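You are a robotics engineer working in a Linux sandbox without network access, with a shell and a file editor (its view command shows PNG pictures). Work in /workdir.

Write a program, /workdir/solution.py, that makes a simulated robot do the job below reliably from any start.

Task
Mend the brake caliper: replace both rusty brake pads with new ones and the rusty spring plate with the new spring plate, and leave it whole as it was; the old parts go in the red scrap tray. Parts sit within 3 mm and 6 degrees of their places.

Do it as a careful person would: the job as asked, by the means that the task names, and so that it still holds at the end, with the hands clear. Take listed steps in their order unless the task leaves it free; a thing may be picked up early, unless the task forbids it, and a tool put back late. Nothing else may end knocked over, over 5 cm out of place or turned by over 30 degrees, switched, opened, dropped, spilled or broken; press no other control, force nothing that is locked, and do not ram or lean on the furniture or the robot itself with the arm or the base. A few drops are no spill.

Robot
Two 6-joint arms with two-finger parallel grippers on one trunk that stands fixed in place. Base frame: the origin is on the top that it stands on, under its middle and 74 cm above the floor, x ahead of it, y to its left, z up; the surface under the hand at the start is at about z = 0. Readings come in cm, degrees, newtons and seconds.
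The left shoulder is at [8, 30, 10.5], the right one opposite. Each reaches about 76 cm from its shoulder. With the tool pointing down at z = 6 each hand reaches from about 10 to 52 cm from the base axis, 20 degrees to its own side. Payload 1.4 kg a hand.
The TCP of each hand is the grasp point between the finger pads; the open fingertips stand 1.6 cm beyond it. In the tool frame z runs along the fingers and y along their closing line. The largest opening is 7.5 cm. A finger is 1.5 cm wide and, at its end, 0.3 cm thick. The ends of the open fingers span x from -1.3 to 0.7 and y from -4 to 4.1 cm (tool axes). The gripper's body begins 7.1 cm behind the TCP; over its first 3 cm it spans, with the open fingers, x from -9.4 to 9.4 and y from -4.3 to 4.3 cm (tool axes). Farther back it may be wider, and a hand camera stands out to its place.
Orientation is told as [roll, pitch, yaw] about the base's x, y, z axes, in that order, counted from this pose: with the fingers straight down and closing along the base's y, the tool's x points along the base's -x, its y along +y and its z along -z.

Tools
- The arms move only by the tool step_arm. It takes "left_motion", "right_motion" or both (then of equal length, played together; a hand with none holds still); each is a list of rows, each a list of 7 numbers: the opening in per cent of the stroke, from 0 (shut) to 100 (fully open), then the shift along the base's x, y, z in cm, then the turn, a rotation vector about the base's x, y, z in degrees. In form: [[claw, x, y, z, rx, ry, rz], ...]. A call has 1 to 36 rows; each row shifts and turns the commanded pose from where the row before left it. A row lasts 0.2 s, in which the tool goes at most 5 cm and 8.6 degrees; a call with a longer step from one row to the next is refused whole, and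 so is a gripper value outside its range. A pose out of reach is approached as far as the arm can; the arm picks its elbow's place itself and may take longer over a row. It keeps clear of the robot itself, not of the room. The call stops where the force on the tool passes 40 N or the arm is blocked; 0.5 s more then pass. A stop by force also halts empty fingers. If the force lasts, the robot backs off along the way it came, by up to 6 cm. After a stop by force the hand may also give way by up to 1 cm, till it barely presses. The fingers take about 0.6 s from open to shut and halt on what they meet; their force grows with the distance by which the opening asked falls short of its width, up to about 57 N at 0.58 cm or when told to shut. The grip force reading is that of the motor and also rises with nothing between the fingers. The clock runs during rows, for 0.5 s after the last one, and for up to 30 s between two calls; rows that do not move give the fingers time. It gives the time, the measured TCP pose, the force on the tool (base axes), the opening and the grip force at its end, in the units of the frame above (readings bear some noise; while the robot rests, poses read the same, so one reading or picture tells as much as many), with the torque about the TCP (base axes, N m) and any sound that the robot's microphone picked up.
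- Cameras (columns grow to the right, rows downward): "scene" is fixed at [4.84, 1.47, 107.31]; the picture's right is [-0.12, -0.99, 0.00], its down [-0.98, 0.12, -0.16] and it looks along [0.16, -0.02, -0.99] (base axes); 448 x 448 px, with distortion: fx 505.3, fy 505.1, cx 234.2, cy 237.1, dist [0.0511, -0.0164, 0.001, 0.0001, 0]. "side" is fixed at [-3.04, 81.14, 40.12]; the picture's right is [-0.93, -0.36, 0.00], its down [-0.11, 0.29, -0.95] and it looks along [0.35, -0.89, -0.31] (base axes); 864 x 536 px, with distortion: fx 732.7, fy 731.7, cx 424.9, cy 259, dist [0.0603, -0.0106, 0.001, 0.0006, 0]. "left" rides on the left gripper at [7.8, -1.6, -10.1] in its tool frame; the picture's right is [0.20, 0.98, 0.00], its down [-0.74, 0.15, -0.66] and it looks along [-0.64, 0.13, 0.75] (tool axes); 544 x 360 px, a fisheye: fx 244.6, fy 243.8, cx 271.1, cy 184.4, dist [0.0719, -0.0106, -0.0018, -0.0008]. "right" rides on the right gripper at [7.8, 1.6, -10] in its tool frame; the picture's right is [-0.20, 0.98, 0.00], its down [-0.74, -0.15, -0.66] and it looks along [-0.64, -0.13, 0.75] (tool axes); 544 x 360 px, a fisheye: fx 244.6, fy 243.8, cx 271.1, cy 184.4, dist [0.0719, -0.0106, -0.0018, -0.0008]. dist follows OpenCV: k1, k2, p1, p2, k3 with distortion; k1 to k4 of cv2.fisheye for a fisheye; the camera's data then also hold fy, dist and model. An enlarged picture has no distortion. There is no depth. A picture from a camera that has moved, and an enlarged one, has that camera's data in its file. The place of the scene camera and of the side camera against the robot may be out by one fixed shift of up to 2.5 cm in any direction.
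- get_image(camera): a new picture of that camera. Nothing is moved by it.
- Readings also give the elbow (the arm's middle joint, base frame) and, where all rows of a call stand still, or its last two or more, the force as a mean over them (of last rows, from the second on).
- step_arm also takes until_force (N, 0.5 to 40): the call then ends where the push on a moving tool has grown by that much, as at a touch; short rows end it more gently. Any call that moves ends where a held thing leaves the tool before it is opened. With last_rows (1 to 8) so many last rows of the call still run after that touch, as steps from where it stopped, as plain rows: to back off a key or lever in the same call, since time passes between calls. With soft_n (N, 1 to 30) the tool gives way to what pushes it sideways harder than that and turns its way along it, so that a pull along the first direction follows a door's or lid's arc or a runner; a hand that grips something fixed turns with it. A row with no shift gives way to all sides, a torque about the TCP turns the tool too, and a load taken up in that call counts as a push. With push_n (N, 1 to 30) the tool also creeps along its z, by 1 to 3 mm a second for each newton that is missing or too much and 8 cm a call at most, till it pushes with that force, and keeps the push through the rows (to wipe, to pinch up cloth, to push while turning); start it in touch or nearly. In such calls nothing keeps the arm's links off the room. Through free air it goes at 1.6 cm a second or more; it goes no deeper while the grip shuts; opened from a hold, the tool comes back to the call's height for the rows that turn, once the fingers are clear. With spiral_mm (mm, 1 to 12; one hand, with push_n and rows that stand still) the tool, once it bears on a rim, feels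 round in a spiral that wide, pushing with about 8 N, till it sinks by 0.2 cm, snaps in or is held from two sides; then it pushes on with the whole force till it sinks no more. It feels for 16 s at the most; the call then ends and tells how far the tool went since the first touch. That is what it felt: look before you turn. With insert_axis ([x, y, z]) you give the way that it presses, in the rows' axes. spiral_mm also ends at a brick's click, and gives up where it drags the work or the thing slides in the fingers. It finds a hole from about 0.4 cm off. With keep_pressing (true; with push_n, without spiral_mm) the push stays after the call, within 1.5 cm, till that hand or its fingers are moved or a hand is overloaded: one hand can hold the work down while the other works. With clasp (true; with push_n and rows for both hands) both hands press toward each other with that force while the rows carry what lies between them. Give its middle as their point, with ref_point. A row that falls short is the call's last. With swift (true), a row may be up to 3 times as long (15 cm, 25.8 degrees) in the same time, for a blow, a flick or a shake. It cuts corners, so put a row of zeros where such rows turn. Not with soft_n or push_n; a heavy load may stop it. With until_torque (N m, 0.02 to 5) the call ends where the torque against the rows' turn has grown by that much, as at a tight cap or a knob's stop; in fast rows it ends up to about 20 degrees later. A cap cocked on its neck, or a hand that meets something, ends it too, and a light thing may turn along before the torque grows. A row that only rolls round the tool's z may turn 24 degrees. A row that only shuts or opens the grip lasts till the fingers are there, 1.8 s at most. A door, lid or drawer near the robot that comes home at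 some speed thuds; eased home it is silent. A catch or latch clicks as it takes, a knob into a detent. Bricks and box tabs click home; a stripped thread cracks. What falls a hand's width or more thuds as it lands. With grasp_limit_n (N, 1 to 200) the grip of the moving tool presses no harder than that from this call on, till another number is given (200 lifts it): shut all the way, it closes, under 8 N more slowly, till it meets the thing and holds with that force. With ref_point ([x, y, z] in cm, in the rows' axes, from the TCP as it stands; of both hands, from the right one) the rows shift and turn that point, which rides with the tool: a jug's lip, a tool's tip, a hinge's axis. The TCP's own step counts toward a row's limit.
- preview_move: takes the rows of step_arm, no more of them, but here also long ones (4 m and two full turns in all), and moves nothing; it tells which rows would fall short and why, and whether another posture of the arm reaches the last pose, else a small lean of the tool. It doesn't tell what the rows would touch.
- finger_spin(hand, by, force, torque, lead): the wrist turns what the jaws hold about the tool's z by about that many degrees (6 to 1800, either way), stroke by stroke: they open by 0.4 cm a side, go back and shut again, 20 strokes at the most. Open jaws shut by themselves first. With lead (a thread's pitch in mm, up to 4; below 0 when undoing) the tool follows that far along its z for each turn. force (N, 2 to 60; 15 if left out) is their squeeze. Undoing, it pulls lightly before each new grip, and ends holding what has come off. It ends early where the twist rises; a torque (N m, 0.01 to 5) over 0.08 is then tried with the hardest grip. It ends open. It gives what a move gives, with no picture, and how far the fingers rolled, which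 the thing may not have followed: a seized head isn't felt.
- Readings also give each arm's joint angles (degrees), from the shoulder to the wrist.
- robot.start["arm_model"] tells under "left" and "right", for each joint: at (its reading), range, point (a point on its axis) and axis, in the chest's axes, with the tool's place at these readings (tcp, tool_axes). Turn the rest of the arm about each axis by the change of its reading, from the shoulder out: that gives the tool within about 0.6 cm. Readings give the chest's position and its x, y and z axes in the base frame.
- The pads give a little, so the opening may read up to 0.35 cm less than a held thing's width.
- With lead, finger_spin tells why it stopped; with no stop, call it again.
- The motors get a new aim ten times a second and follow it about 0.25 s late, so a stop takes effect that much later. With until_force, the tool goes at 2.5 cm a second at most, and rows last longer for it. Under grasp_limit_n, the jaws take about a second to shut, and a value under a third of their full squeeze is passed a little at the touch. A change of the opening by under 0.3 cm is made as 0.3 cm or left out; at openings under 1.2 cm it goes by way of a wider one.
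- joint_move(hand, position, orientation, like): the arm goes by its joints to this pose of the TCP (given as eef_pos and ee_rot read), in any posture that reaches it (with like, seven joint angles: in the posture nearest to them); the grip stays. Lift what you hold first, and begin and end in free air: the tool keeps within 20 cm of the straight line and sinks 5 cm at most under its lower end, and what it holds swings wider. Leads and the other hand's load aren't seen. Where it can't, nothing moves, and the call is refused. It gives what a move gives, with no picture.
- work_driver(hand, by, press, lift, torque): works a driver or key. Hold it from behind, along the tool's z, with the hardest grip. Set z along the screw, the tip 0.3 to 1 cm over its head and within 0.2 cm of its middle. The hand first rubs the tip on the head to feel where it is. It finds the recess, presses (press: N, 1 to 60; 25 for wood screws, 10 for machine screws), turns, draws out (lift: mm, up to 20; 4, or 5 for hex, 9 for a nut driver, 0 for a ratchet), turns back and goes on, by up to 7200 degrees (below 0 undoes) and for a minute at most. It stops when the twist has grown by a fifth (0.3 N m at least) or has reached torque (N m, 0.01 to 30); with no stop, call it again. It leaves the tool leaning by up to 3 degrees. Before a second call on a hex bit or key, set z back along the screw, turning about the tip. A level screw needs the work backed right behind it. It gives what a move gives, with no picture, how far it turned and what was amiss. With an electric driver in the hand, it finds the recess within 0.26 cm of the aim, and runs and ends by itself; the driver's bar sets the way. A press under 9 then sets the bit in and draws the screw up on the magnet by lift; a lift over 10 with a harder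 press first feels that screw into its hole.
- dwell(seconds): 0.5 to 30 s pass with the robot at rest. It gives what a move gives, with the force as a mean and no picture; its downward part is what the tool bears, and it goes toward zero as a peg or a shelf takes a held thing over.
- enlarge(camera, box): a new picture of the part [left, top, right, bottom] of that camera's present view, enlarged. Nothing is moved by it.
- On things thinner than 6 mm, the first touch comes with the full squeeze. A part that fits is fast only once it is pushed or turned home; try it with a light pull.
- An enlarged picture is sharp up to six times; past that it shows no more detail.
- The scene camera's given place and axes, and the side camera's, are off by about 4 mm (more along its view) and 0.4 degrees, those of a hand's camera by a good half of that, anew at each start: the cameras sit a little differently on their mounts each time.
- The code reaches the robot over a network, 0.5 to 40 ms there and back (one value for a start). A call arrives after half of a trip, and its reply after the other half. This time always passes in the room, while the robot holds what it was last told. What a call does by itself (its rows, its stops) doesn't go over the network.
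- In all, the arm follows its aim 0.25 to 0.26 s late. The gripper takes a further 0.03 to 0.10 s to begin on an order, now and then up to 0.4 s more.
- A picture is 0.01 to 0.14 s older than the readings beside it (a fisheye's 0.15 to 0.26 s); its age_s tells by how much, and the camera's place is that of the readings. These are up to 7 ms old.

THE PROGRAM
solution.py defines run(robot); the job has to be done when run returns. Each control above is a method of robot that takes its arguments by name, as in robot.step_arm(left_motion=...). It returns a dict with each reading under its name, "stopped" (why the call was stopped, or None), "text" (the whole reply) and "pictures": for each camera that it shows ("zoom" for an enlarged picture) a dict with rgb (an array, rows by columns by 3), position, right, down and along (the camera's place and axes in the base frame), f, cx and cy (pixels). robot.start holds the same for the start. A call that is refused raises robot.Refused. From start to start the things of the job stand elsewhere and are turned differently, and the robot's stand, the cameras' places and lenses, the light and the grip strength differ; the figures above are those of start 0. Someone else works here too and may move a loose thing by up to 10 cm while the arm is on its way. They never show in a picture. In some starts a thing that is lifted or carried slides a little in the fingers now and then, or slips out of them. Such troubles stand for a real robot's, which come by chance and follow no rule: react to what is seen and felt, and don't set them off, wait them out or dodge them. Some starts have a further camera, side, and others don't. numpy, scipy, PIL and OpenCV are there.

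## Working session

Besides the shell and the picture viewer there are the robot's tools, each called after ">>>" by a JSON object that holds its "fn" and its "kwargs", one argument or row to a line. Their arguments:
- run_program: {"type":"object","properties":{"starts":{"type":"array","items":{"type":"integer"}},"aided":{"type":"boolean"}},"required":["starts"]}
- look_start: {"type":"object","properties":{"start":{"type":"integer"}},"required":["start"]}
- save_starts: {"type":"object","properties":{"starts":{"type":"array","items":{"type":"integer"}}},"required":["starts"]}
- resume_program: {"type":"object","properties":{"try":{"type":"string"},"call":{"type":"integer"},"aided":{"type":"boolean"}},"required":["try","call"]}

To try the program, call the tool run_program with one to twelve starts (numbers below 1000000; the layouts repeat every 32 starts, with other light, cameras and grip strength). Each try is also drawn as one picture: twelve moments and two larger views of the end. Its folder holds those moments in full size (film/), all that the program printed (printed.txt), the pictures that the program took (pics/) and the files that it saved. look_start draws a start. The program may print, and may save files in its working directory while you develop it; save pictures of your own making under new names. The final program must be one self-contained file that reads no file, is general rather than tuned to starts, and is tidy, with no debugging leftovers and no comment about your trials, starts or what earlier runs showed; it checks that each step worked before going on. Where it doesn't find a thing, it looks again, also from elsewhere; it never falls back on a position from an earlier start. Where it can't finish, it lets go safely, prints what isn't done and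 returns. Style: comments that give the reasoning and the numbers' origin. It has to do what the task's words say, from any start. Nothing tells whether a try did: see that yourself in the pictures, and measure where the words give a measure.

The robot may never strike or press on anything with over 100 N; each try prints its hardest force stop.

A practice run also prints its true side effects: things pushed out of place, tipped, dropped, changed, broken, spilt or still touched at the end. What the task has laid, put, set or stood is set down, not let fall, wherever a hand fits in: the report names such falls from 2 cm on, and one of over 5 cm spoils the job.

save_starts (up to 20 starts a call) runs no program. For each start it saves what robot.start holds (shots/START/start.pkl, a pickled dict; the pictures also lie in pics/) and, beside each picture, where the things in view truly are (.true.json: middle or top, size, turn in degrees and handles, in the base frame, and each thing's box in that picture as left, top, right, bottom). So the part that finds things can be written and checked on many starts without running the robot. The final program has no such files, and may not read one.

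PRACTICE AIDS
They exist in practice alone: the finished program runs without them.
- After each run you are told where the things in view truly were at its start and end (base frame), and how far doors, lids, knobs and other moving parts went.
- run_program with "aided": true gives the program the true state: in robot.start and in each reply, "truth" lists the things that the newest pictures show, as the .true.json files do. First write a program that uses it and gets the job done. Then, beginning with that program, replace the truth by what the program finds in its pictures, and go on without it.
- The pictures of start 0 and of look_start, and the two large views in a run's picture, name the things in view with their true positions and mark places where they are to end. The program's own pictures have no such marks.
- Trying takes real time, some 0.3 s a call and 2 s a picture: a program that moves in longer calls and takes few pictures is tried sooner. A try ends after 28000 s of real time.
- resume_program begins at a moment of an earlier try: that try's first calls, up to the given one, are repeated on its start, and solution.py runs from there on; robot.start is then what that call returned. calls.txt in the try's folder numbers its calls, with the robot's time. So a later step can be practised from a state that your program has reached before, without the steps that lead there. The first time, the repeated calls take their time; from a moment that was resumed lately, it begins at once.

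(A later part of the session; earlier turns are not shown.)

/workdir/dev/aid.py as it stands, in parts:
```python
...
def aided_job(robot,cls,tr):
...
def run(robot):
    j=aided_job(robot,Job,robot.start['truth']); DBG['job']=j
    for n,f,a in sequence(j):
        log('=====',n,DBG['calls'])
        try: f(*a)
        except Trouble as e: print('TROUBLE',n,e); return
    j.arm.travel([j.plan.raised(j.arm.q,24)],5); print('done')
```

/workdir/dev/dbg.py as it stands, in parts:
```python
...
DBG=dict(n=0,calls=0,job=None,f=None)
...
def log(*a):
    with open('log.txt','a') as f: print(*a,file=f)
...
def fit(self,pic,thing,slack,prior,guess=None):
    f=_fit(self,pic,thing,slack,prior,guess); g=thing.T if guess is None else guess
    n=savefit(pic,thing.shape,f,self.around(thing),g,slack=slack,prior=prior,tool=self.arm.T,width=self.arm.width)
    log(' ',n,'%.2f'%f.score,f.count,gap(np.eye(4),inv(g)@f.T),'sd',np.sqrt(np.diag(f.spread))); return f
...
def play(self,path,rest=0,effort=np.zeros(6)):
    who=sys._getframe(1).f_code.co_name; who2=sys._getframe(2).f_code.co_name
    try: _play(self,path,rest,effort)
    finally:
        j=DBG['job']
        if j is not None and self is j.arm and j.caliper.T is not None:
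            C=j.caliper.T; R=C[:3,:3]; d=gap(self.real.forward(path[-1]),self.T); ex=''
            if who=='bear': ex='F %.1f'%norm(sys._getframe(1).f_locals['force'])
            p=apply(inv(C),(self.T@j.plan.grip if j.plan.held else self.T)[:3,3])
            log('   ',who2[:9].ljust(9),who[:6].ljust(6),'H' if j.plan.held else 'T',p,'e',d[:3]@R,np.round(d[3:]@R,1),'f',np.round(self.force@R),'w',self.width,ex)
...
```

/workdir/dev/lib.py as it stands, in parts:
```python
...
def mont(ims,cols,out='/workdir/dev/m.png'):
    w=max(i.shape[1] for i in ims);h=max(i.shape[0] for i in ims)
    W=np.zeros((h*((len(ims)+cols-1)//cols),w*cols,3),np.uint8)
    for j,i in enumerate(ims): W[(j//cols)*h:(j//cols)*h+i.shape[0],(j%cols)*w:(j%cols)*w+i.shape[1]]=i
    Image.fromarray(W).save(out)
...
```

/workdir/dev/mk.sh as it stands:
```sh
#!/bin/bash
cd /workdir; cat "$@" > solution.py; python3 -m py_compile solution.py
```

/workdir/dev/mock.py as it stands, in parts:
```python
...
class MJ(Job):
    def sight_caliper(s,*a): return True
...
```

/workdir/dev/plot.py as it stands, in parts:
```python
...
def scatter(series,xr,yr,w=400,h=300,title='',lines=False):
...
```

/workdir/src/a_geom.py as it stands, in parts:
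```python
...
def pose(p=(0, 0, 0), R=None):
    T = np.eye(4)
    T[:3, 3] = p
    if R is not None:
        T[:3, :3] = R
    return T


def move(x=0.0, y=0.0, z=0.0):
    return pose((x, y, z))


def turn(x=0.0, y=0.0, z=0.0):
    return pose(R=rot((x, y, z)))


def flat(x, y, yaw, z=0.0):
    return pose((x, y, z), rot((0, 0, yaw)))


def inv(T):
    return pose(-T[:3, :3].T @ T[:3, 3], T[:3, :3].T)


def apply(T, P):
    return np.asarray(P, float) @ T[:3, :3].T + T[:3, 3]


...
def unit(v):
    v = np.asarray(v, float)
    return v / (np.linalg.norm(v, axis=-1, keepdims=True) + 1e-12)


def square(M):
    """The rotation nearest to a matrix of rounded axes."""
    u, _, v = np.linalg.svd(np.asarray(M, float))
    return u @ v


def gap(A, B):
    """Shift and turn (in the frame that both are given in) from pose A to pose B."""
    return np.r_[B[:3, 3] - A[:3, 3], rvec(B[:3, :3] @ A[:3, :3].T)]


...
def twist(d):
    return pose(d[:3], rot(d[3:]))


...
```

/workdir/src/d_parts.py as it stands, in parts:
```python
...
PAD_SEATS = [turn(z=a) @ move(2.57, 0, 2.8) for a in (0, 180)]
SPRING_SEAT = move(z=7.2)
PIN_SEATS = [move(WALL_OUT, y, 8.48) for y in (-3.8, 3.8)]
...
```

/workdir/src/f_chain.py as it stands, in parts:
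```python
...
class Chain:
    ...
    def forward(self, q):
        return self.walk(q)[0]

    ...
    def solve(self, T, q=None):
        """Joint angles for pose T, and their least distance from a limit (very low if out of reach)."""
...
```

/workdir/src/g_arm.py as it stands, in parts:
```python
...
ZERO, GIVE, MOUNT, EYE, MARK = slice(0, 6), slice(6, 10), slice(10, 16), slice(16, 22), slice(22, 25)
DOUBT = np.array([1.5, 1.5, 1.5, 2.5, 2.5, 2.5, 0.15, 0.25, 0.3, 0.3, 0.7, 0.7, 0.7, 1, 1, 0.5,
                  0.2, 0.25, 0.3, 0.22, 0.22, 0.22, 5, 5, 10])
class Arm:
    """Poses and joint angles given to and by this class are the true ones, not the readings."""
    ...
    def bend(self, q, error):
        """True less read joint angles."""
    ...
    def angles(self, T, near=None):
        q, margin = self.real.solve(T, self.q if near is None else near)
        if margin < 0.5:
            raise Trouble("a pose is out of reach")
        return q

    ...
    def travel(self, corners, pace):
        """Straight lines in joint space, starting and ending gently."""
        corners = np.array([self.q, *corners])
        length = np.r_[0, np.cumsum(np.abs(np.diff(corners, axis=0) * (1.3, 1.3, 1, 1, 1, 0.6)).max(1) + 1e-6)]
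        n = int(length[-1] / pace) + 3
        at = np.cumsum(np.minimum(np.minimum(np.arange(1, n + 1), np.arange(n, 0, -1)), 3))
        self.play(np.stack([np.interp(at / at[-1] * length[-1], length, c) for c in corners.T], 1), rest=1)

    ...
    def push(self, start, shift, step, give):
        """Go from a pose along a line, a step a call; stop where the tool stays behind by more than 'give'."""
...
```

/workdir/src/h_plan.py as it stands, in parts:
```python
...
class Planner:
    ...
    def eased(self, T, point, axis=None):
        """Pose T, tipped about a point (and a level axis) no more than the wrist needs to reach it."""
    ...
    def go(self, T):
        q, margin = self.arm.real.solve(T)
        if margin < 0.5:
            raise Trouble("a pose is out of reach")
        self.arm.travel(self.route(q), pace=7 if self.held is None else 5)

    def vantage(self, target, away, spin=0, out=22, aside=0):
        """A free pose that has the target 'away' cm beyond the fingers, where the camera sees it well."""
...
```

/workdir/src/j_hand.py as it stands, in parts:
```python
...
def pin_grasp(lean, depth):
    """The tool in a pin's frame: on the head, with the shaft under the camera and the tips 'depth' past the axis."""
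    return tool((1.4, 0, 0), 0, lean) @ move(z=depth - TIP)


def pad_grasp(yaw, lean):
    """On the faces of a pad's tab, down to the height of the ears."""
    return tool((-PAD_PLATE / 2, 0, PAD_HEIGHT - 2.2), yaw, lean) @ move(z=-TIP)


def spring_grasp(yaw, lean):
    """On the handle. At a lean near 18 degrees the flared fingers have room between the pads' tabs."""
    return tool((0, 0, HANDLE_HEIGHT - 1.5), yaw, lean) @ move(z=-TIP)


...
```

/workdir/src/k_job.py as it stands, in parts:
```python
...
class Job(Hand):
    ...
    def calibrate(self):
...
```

View /workdir/dev/m.png

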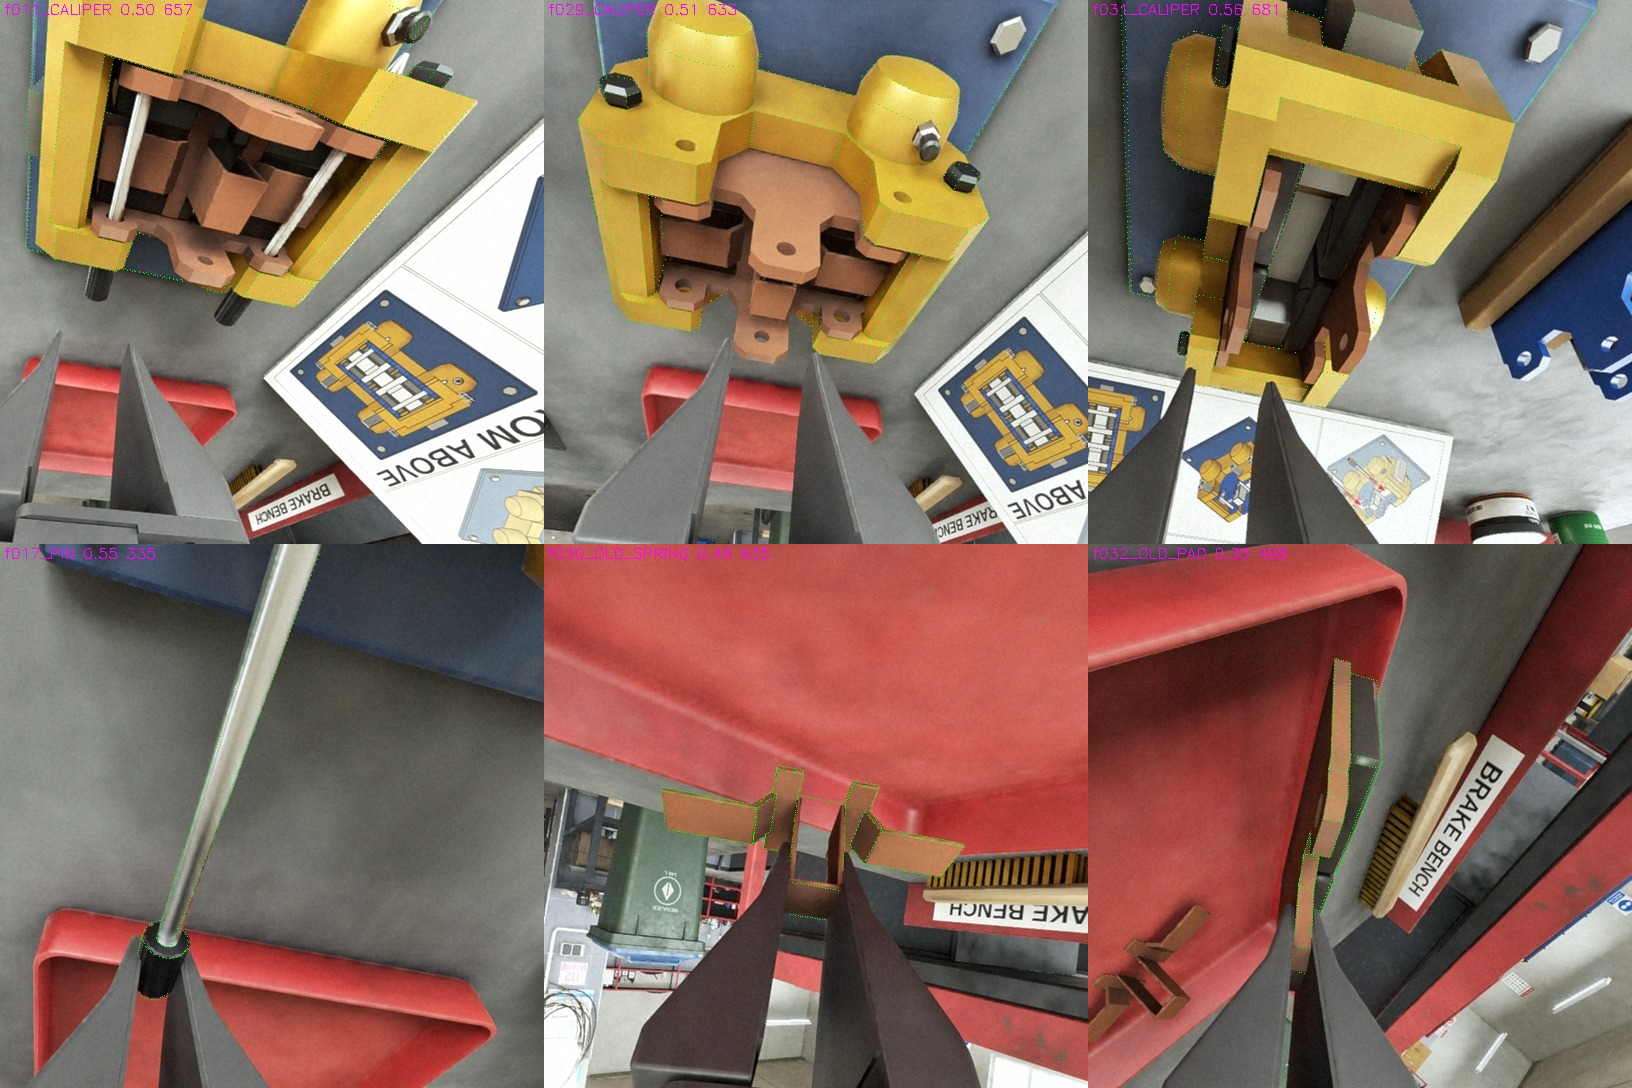

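```bash
cd /workdir
cat >> dev/dbg.py <<'EOF'
REC=dict(moves=[],views=[]); _play2=Arm.play; _learn2=Arm.learn
def play(self,path,rest=0,effort=np.zeros(6)):
    j=DBG['job']; r0=self.reading.copy(); q0=self.q.copy(); who=sys._getframe(1).f_code.co_name; DBG['who']=(who,sys._getframe(2).f_code.co_name,sys._getframe(1).f_locals.get('force'))
    _play2(self,path,rest,effort)
    if j is not None and self is j.arm:
        REC['moves'].append(dict(who=DBG['who'],r0=r0,q0=q0,path=np.array(path),aim=self.chain.solve(self.aim,self.reading)[0],reading=self.reading.copy(),q=self.q.copy(),effort=effort,drift=self.drift.copy(),held=j.plan.held and j.plan.held.name,grip=j.plan.grip,rest=rest))
Arm.play=play
def learn(self,pic,fit,m):
    REC['views'].append(dict(n=len(REC['moves']),reading=self.reading.copy(),seen=inv(pic.T)@fit.T,spread=fit.spread,score=fit.score,mark=m,held=DBG['job'].plan.held and DBG['job'].plan.held.name))
    st={k:v for k,v in self.robot.start.items() if k!='pictures'}; p=dict(self.robot.start['pictures'][self.side]); p['rgb']=np.zeros((360,544,3),np.uint8)[::1]; st['pictures']={self.side:p}
    REC.update(start=st,side=self.side,error=self.error); return _learn2(self,pic,fit,m)
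Arm.learn=learn
def dump(): pickle.dump(REC,open('rec.pkl','wb'))
EOF
sed -i "s/    who=sys._getframe(1).f_code.co_name; who2=sys._getframe(2).f_code.co_name/    who,who2,F=DBG['who']/; s/ex='F %.1f'%norm(sys._getframe(1).f_locals\['force'\])/ex='F %.1f'%norm(F)/" dev/dbg.py
sed -i "s/except Trouble as e: print('TROUBLE',n,e); return/except Trouble as e: print('TROUBLE',n,e); dump(); return/; s/print('done')/print('done'); dump()/" dev/aid.py
cat > dev/x_play.py <<'EOF'
def run(robot):
    j=aided_job(robot,Job,robot.start['truth']); DBG['job']=j; j.calibrate(); a=j.arm; rng=np.random.default_rng(1); C=j.caliper
    base=[lambda:C.T@move(z=6)@PAD_SEATS[0]@pad_grasp(90,22),lambda:j.plan.eased(C.T@move(z=7)@SPRING_SEAT@spring_grasp(0,18),apply(C.T,(0,0,15))),
          lambda:C.T@PIN_SEATS[0]@turn(x=20)@move(.5,0,6)@pin_grasp(10,.9),lambda:j.plan.vantage(apply(C.T,(0,0,5)),11,0,20,0)]
    for b in base:
        T=b(); j.plan.go(T); j.sight_caliper(.4); q=a.angles(T)
        for k in range(6):
            d=rng.choice([-1,1],6)*np.array([1.5,1,1,2,2,3])
            a.travel([q+d],5); a.play([q+d*.5,q]); j.sight_caliper(.4)
        for k in range(8):
            d=unit(rng.normal(size=3)+(0,0,1.2))*3; d[2]=abs(d[2])
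            try: a.push(T,d,[.5,1][k%2],9); a.push(pose(d)@T,-d,[.5,1][k%2],9)
            except Trouble: pass
    dump()
EOF
dev/mk.sh src/*.py dev/dbg.py dev/aid.py dev/x_play.py
```

```text
(no output)
```

>>> {"fn": "run_program", "kwargs": {
  "starts": [5,9,20],
  "aided": true
}}

```text
start 5: the program ran to its end; ended at 374 s after 428 calls; force stops 0; side effects: none; picture: runs/019_start5/film.png
truly, at the start (base frame, cm): new blue brake pad middle [30.9, 22.7, 4.8], turned -92.0 degrees; new blue brake pad middle [31.0, 28.3, 4.8], turned 88.0 degrees; new spring plate middle [15.8, 7.2, 1.7], turned -12.0 degrees; pad pin middle [27.7, 6.1, 8.4], turned -90.0 degrees; pad pin middle [35.3, 6.1, 8.4], turned -90.0 degrees; rusty brake pad middle [31.5, 5.2, 7.2], turned -90.0 degrees; rusty brake pad middle [31.5, 8.8, 7.2], turned 90.0 degrees; rusty spring plate middle [31.5, 7.0, 8.9], turned -90.0 degrees; red scrap tray inside top [35.0, -24.5, 0.4], turned -90.0 degrees; red scrap tray middle [35.0, -24.5, 1.8], turned -90.0 degrees; pad holder middle [31.0, 25.5, 1.2], turned -92.0 degrees; caliper brush middle [62.9, -35.5, 1.9], turned -81.0 degrees; leaflet middle [59.7, 9.5, 13.3], turned -93.0 degrees; caliper cleaner aerosol middle [67.0, 62.0, 10.0], turned -82.0 degrees
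truly, at the end (base frame, cm): new blue brake pad middle [30.9, 22.7, 4.8], turned -92.0 degrees; new blue brake pad middle [31.0, 28.3, 4.8], turned 88.0 degrees; new spring plate middle [15.8, 7.2, 1.7], turned -12.0 degrees; pad pin middle [27.7, 6.1, 8.4], turned -90.0 degrees; pad pin middle [35.3, 6.1, 8.4], turned -90.0 degrees; rusty brake pad middle [31.5, 5.2, 7.2], turned -90.0 degrees; rusty brake pad middle [31.5, 8.8, 7.2], turned 90.0 degrees; rusty spring plate middle [31.5, 7.0, 8.9], turned -90.0 degrees; red scrap tray inside top [35.0, -24.5, 0.4], turned -90.0 degrees; pad holder middle [31.0, 25.5, 1.2], turned -92.0 degrees; leaflet middle [59.7, 9.5, 13.3], turned -93.0 degrees; red scrap tray middle [35.0, -24.5, 1.8], turned -90.0 degrees

start 9: the program ran to its end; ended at 340 s after 403 calls; force stops 0; side effects: none; picture: runs/019_start9/film.png
truly, at the start (base frame, cm): new blue brake pad middle [22.1, -17.2, 4.8], turned -35.0 degrees; new blue brake pad middle [17.5, -14.0, 4.8], turned 145.0 degrees; new spring plate middle [15.4, 0.5, 1.7], turned 142.0 degrees; pad pin middle [36.5, -25.6, 8.4], turned -45.0 degrees; pad pin middle [41.8, -20.2, 8.4], turned -45.0 degrees; rusty brake pad middle [39.8, -23.6, 7.2], turned -45.0 degrees; rusty brake pad middle [37.2, -21.0, 7.2], turned 135.0 degrees; rusty spring plate middle [38.5, -22.3, 8.9], turned -45.0 degrees; red scrap tray inside top [63.3, -42.1, 0.4], turned -45.0 degrees; pad paste tub middle [33.2, 31.8, 2.8], turned -57.0 degrees; caliper cleaner aerosol middle [24.7, 41.7, 10.0], turned -37.0 degrees; leaflet middle [50.2, -4.6, 13.3], turned -47.0 degrees; pad holder middle [19.8, -15.6, 1.2], turned -35.0 degrees; red scrap tray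 middle [63.3, -42.1, 1.8], turned -45.0 degrees; sleeve case middle [74.6, 46.5, 16.8], turned 140.0 degrees; sleeve case lid middle [73.6, 45.4, 22.3], turned to -0.0 degrees (shut 0.0, open 105.0)
truly, at the end (base frame, cm): new blue brake pad middle [22.1, -17.2, 4.8], turned -35.0 degrees; new blue brake pad middle [17.5, -14.0, 4.8], turned 145.0 degrees; new spring plate middle [15.4, 0.5, 1.7], turned 142.0 degrees; pad pin middle [36.5, -25.6, 8.4], turned -45.0 degrees; pad pin middle [41.8, -20.2, 8.4], turned -45.0 degrees; rusty brake pad middle [39.8, -23.6, 7.2], turned -45.0 degrees; rusty brake pad middle [37.2, -21.0, 7.2], turned 135.0 degrees; rusty spring plate middle [38.5, -22.3, 8.9], turned -45.0 degrees; red scrap tray inside top [63.3, -42.1, 0.4], turned -45.0 degrees; caliper cleaner aerosol middle [24.7, 41.7, 10.0], turned -37.0 degrees; pad holder middle [19.8, -15.6, 1.2], turned -35.0 degrees; leaflet middle [50.2, -4.6, 13.3], turned -47.0 degrees; pad paste tub middle [33.2, 31.8, 2.8], turned -57.0 degrees; red scrap tray middle [63.3, -42.1, 1.8], turned -45.0 degrees
truly, parts that move: sleeve case lid turns from 0 (shut) to 105 (open) degrees: -0 at the start, -0 to -0 on the way, -0 at the end

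start 20: the program ran to its end; ended at 362 s after 421 calls; force stops 0; side effects: none; picture: runs/019_start20/film.png
truly, at the start (base frame, cm): new blue brake pad middle [14.9, -7.2, 4.8], turned -7.0 degrees; new blue brake pad middle [9.4, -6.5, 4.8], turned 173.0 degrees; new spring plate middle [42.9, 3.1, 1.7], turned -113.0 degrees; pad pin middle [29.4, -11.4, 8.4], turned -45.0 degrees; pad pin middle [34.8, -6.1, 8.4], turned -45.0 degrees; rusty brake pad middle [32.8, -9.4, 7.2], turned -45.0 degrees; rusty brake pad middle [30.2, -6.8, 7.2], turned 135.0 degrees; rusty spring plate middle [31.5, -8.1, 8.9], turned -45.0 degrees; red scrap tray inside top [56.2, -27.9, 0.4], turned -45.0 degrees; red scrap tray middle [56.2, -27.9, 1.8], turned -45.0 degrees; pad paste tub middle [26.2, 46.0, 2.8], turned -57.0 degrees; caliper cleaner aerosol middle [17.7, 55.9, 10.0], turned -37.0 degrees; leaflet middle [57.0, 10.9, 13.3], turned -43.0 degrees; pad holder middle [12.1, -6.9, 1.2], turned -7.0 degrees
truly, at the end (base frame, cm): new blue brake pad middle [14.9, -7.2, 4.8], turned -7.0 degrees; new blue brake pad middle [9.4, -6.5, 4.8], turned 173.0 degrees; new spring plate middle [42.9, 3.1, 1.7], turned -113.0 degrees; pad pin middle [29.4, -11.4, 8.4], turned -45.0 degrees; pad pin middle [34.8, -6.1, 8.4], turned -45.0 degrees; rusty brake pad middle [32.8, -9.4, 7.2], turned -45.0 degrees; rusty brake pad middle [30.2, -6.8, 7.2], turned 135.0 degrees; rusty spring plate middle [31.5, -8.1, 8.9], turned -45.0 degrees; red scrap tray inside top [56.2, -27.9, 0.4], turned -45.0 degrees; caliper cleaner aerosol middle [17.7, 55.9, 10.0], turned -37.0 degrees; pad holder middle [12.1, -6.9, 1.2], turned -7.0 degrees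; pad paste tub middle [26.2, 46.0, 2.8], turned -57.0 degrees; leaflet middle [57.0, 10.9, 13.3], turned -43.0 degrees; red scrap tray middle [56.2, -27.9, 1.8], turned -45.0 degrees
```

```bash
cd /workdir && cat > dev/fit5.py <<'EOF'
exec(open('/workdir/dev/lib.py').read())
from scipy.optimize import least_squares
class R: pass
for run in sys.argv[1:]:
    rec=pickle.load(open(run+'/rec.pkl','rb')); r=R(); r.start=rec['start']; a=Arm(r,rec['side'])
    # direction of last travel
    S=[np.zeros(6)]
    for m in rec['moves']:
        s=S[-1].copy(); last=m['q0']
        for q in list(m['path'][:-1])+[m['q']]: s=np.clip(s+(q-last)/.17,-1,1); last=q
        S.append(s)
    V=[v for v in rec['views'] if v['mark']]
    def load(q):
        e=np.zeros(25); e[GIVE]=1; return a.bend(q,e)
    def res(x,mode,raw=False):
        out=[]
        for v in V:
            q=v['reading']+a.bend(v['reading'],x[:25])
            if mode&1: q=q-x[25:31]*S[v['n']]
            if mode&2: q=q+x[31:37]*np.tanh(load(v['reading'])/.03)
            d=gap(np.eye(4),inv(flat(*x[MARK]))@twist(x[MOUNT])@a.chain.forward(q)@a.eye@twist(x[EYE])@v['seen'])
            out.append(d if raw else np.linalg.solve(np.linalg.cholesky(v['spread']+np.diag(np.square([.02]*3+[.05]*3))),d))
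        if raw: return np.array(out)
        return np.r_[np.ravel(out),(x[:25]-x0[:25])/DOUBT,x[25:]/.3]
    x0=np.r_[a.error,np.zeros(12)]; x0[MARK]=rec['error'][MARK]
    for mode in (0,1,3):
        s=least_squares(res,x0,args=(mode,)); d=res(s.x,mode,True)
        print(run,mode,'rms',np.sqrt((d**2).mean(0)),'max',abs(d).max(0),'play',s.x[25:31],'grav',s.x[31:],'give',s.x[GIVE])
EOF
python3 dev/fit5.py runs/019_start{5,9,20}
```

```text
runs/019_start5 0 rms [0.05 0.05 0.03 0.09 0.1  0.12] max [0.11 0.12 0.09 0.31 0.39 0.24] play [0. 0. 0. 0. 0. 0.] grav [0. 0. 0. 0. 0. 0.] give [0.01 0.26 0.22 0.2 ]
runs/019_start5 1 rms [0.03 0.03 0.02 0.08 0.09 0.08] max [0.09 0.08 0.05 0.29 0.41 0.27] play [0.12 0.03 0.02 0.01 0.04 0.06] grav [0. 0. 0. 0. 0. 0.] give [0.06 0.15 0.2  0.08]
runs/019_start5 3 rms [0.03 0.03 0.02 0.07 0.1  0.08] max [0.11 0.06 0.06 0.25 0.47 0.26] play [0.12 0.03 0.02 0.01 0.04 0.06] grav [-0.    0.   -0.    0.06 -0.06 -0.11] give [0.05 0.19 0.39 0.62]
runs/019_start9 0 rms [0.06 0.04 0.03 0.11 0.12 0.14] max [0.13 0.12 0.05 0.27 0.3  0.29] play [0. 0. 0. 0. 0. 0.] grav [0. 0. 0. 0. 0. 0.] give [-0.14  0.18  0.08  0.53]
runs/019_start9 1 rms [0.03 0.03 0.02 0.09 0.1  0.08] max [0.08 0.07 0.04 0.24 0.34 0.21] play [0.13 0.04 0.02 0.01 0.07 0.04] grav [0. 0. 0. 0. 0. 0.] give [-0.11  0.18  0.27  0.3 ]
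runs/019_start9 3 rms [0.03 0.03 0.02 0.1  0.1  0.07] max [0.07 0.07 0.05 0.22 0.35 0.22] play [0.13 0.04 0.01 0.01 0.07 0.04] grav [-0.   -0.    0.04  0.03 -0.07 -0.07] give [-0.12  0.22  0.52  0.63]
runs/019_start20 0 rms [0.07 0.03 0.03 0.12 0.13 0.14] max [0.16 0.06 0.06 0.23 0.26 0.27] play [0. 0. 0. 0. 0. 0.] grav [0. 0. 0. 0. 0. 0.] give [-0.13  0.14  0.05  0.42]
runs/019_start20 1 rms [0.03 0.02 0.03 0.1  0.09 0.07] max [0.1  0.05 0.06 0.19 0.28 0.15] play [0.13 0.03 0.02 0.02 0.08 0.05] grav [0. 0. 0. 0. 0. 0.] give [-0.11  0.13  0.22  0.27]
runs/019_start20 3 rms [0.03 0.02 0.03 0.1  0.09 0.07] max [0.09 0.05 0.06 0.2  0.29 0.14] play [0.13 0.03 0.02 0.02 0.08 0.05] grav [-0.   -0.    0.04  0.01 -0.02 -0.02] give [-0.13  0.14  0.26  0.39]
```

```bash
cd /workdir && cat > dev/fit6.py <<'EOF'
exec(open('/workdir/dev/lib.py').read())
exec(open('/workdir/dev/plot.py').read())
class R: pass
for run in sys.argv[1:]:
    rec=pickle.load(open(run+'/rec.pkl','rb')); r=R(); r.start=rec['start']; a=Arm(r,rec['side'])
    M=[m for m in rec['moves'] if m['who'][0]=='push']
    e=np.zeros(25); e[GIVE]=1
    lag=np.array([m['aim']-m['reading'] for m in M]); mv=np.array([m['reading']-m['r0'] for m in M]); want=np.array([m['path'][-1]-m['q0'] for m in M]); err=np.array([m['q']-m['path'][-1] for m in M]); ld=np.array([a.bend(m['reading'],e) for m in M])
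    print(run,'err rms',np.sqrt((err**2).mean(0)),'mean',err.mean(0))
    for j in range(6):
        o=[]
        for lo,hi in [(-9,-1),(-1,-.3),(-.3,-.03),(-.03,.03),(.03,.3),(.3,1),(1,9)]:
            k=(mv[:,j]>lo)&(mv[:,j]<=hi); o.append('%5.2f+-%.2f(%3d)'%(lag[k,j].mean(),lag[k,j].std(),k.sum()) if k.sum()>1 else ' '*16)
        print(' j',j,' '.join(o))
    pts=np.array([gap(a.chain.forward(m['reading']-(m['q']-m['path'][-1])),a.chain.forward(m['reading'])) for m in M]); print('  cart rms',np.sqrt((pts**2).mean(0)))
EOF
python3 dev/fit6.py runs/019_start{5,9,20}; cat dev/plot.py | head -3
```

```text
runs/019_start5 err rms [0.16 0.21 0.39 0.28 0.12 0.19] mean [-0.02 -0.08  0.27 -0.09 -0.02 -0.07]
 j 0 -0.07+-0.12( 19) -0.07+-0.16( 67)  0.02+-0.16( 50)  0.05+-0.15( 14)  0.01+-0.13( 51)  0.12+-0.18( 66)  0.17+-0.23( 21)
 j 1 -0.15+-0.20( 34) -0.13+-0.23( 65)  0.03+-0.25( 36)  0.01+-0.18( 21)  0.24+-0.18( 37)  0.27+-0.18( 61)  0.36+-0.20( 34)
 j 2 -0.49+-0.29( 79) -0.44+-0.23( 53) -0.55+-0.21( 14) -0.11+-0.25(  6) -0.06+-0.28( 11) -0.03+-0.25( 40) -0.10+-0.32( 85)
 j 3 -0.63+-0.28( 58) -0.59+-0.30( 69) -0.27+-0.37( 17)  0.43+-0.37(  3)  0.31+-0.41( 16)  0.76+-0.20( 61)  0.87+-0.23( 64)
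 j 4 -0.43+-0.09(  2) -0.45+-0.16( 25) -0.22+-0.29( 80)  0.02+-0.29( 66)  0.31+-0.34( 89)  0.54+-0.23( 25)                 
 j 5 -0.65+-0.19( 19) -0.58+-0.20( 63) -0.18+-0.36( 39)  0.11+-0.29( 34)  0.47+-0.32( 53)  0.73+-0.18( 63)  0.89+-0.21( 17)
  cart rms [0.08 0.11 0.12 0.21 0.18 0.13]
runs/019_start9 err rms [0.14 0.28 0.37 0.31 0.13 0.17] mean [-0.06  0.2  -0.27  0.14  0.   -0.01]
 j 0 -0.04+-0.13( 23) -0.02+-0.15( 63)  0.04+-0.12( 39) -0.02+-0.07(  6)  0.11+-0.16( 40)  0.14+-0.14( 72)  0.19+-0.09( 20)
 j 1 -0.46+-0.24( 28) -0.46+-0.18( 64) -0.36+-0.21( 37) -0.19+-0.17(  8) -0.06+-0.25( 32) -0.00+-0.18( 67)  0.03+-0.16( 27)
 j 2  0.04+-0.24( 90)  0.08+-0.21( 36)  0.06+-0.21( 10)                   0.32+-0.21(  8)  0.46+-0.25( 36)  0.53+-0.27( 82)
 j 3 -0.97+-0.28( 54) -0.71+-0.35( 63) -0.22+-0.31( 10) -0.19+-0.39(  8)  0.39+-0.29( 11)  0.48+-0.21( 51)  0.56+-0.26( 66)
 j 4                  -0.57+-0.16( 28) -0.35+-0.39( 76) -0.12+-0.35( 46)  0.35+-0.36( 86)  0.60+-0.15( 27)                 
 j 5 -0.76+-0.24( 24) -0.60+-0.17( 58) -0.36+-0.34( 37) -0.15+-0.41( 13)  0.44+-0.37( 46)  0.64+-0.16( 66)  0.77+-0.11( 19)
  cart rms [0.1  0.06 0.05 0.11 0.22 0.15]
runs/019_start20 err rms [0.17 0.2  0.34 0.34 0.12 0.19] mean [-0.02  0.11  0.19 -0.17 -0.   -0.04]
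 j 0 -0.05+-0.14( 24) -0.09+-0.19( 69) -0.06+-0.19( 42) -0.06+-0.19( 11)  0.12+-0.19( 35)  0.10+-0.18( 75)  0.11+-0.20( 25)
 j 1 -0.34+-0.21( 37) -0.30+-0.19( 62) -0.23+-0.20( 34) -0.08+-0.22( 12) -0.01+-0.20( 35)  0.07+-0.17( 69)  0.05+-0.14( 32)
 j 2 -0.44+-0.26( 87) -0.42+-0.31( 40) -0.27+-0.41( 14) -0.13+-0.11(  3) -0.01+-0.26( 11)  0.08+-0.20( 37)  0.02+-0.27( 89)
 j 3 -0.54+-0.29( 64) -0.52+-0.31( 55) -0.30+-0.46( 18)  0.36+-0.41(  3)  0.79+-0.24( 24)  0.84+-0.26( 55)  0.93+-0.26( 62)
 j 4                  -0.62+-0.15( 22) -0.32+-0.37( 91)  0.08+-0.36( 54)  0.37+-0.34( 92)  0.52+-0.14( 22)                 
 j 5 -0.66+-0.19( 24) -0.58+-0.19( 69) -0.28+-0.44( 40) -0.17+-0.34( 13)  0.50+-0.38( 35)  0.64+-0.19( 79)  0.83+-0.26( 21)
  cart rms [0.09 0.07 0.16 0.16 0.2  0.14]
import numpy as np, cv2
def scatter(series,xr,yr,w=400,h=300,title='',lines=False):
    im=np.full((h,w,3),255,np.uint8); X=lambda x:int((x-xr[0])/(xr[1]-xr[0])*(w-1)); Y=lambda y:int((h-1)*(1-(y-yr[0])/(yr[1]-yr[0])))
```

```bash
cd /workdir && cat > dev/fit7.py <<'EOF'
exec(open('/workdir/dev/lib.py').read())
exec(open('/workdir/dev/plot.py').read())
class R: pass
ims=[]
for run in sys.argv[1:]:
    rec=pickle.load(open(run+'/rec.pkl','rb')); r=R(); r.start=rec['start']; a=Arm(r,rec['side'])
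    M=[m for m in rec['moves'] if m['who'][0]=='push']
    pts=np.array([gap(a.chain.forward(m['reading']-(m['q']-m['path'][-1])),a.chain.forward(m['reading'])) for m in M])
    for lagk in (1,2,4,8,16): print(run,lagk,np.array([(pts[lagk:,k]*pts[:-lagk,k]).mean()/(pts[:,k]**2).mean() for k in range(6)]))
    n=np.arange(150)
    ims.append(scatter([(n,pts[:150,k]) for k in range(3)],(0,150),(-.4,.4),1400,300,run,True))
mont(ims,1)
EOF
cat dev/plot.py | tail -11; python3 dev/fit7.py runs/019_start{5,9,20}
```

```text
    def ticks(r):
        s=10**np.floor(np.log10((r[1]-r[0])/2)); s*=.5 if (r[1]-r[0])/s<5 else 1 if (r[1]-r[0])/s<12 else 2
        return np.arange(np.ceil(r[0]/s)*s,r[1]+1e-9,s)
    for x in ticks(xr): cv2.line(im,(X(x),0),(X(x),h),(120,)*3 if abs(x)<1e-9 else (220,)*3); cv2.putText(im,'%g'%round(x,3),(X(x),h-3),0,.35,(0,0,0))
    for y in ticks(yr): cv2.line(im,(0,Y(y)),(w,Y(y)),(120,)*3 if abs(y)<1e-9 else (220,)*3); cv2.putText(im,'%g'%round(y,3),(2,Y(y)),0,.35,(0,0,0))
    C=[(220,0,0),(0,150,0),(0,0,220),(200,120,0),(160,0,160),(0,150,150)]
    for k,(x,y) in enumerate(series):
        P=[(X(a),Y(b)) for a,b in zip(x,y)]
        for p in P: cv2.circle(im,p,2,C[k%6],-1)
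        if lines: cv2.polylines(im,[np.array(P,np.int32)],False,C[k%6])
    cv2.putText(im,title,(40,14),0,.5,(0,0,0)); return im
runs/019_start5 1 [0.5  0.65 0.77 0.49 0.43 0.37]
runs/019_start5 2 [0.41 0.47 0.71 0.17 0.03 0.28]
runs/019_start5 4 [0.26 0.26 0.53 0.06 0.01 0.12]
runs/019_start5 8 [0.19 0.3  0.47 0.29 0.17 0.04]
runs/019_start5 16 [0.11 0.26 0.51 0.1  0.03 0.21]
runs/019_start9 1 [0.56 0.51 0.49 0.45 0.32 0.48]
runs/019_start9 2 [0.49 0.45 0.36 0.18 0.1  0.23]
runs/019_start9 4 [0.49 0.42 0.24 0.09 0.1  0.06]
runs/019_start9 8 [ 0.53  0.3   0.27 -0.06  0.27  0.1 ]
runs/019_start9 16 [0.47 0.37 0.23 0.13 0.14 0.14]
runs/019_start20 1 [0.51 0.51 0.93 0.53 0.54 0.38]
runs/019_start20 2 [0.42 0.44 0.91 0.4  0.39 0.16]
runs/019_start20 4 [0.3  0.37 0.88 0.27 0.28 0.03]
runs/019_start20 8 [0.29 0.36 0.87 0.34 0.37 0.01]
runs/019_start20 16 [0.3  0.25 0.86 0.23 0.27 0.12]
```

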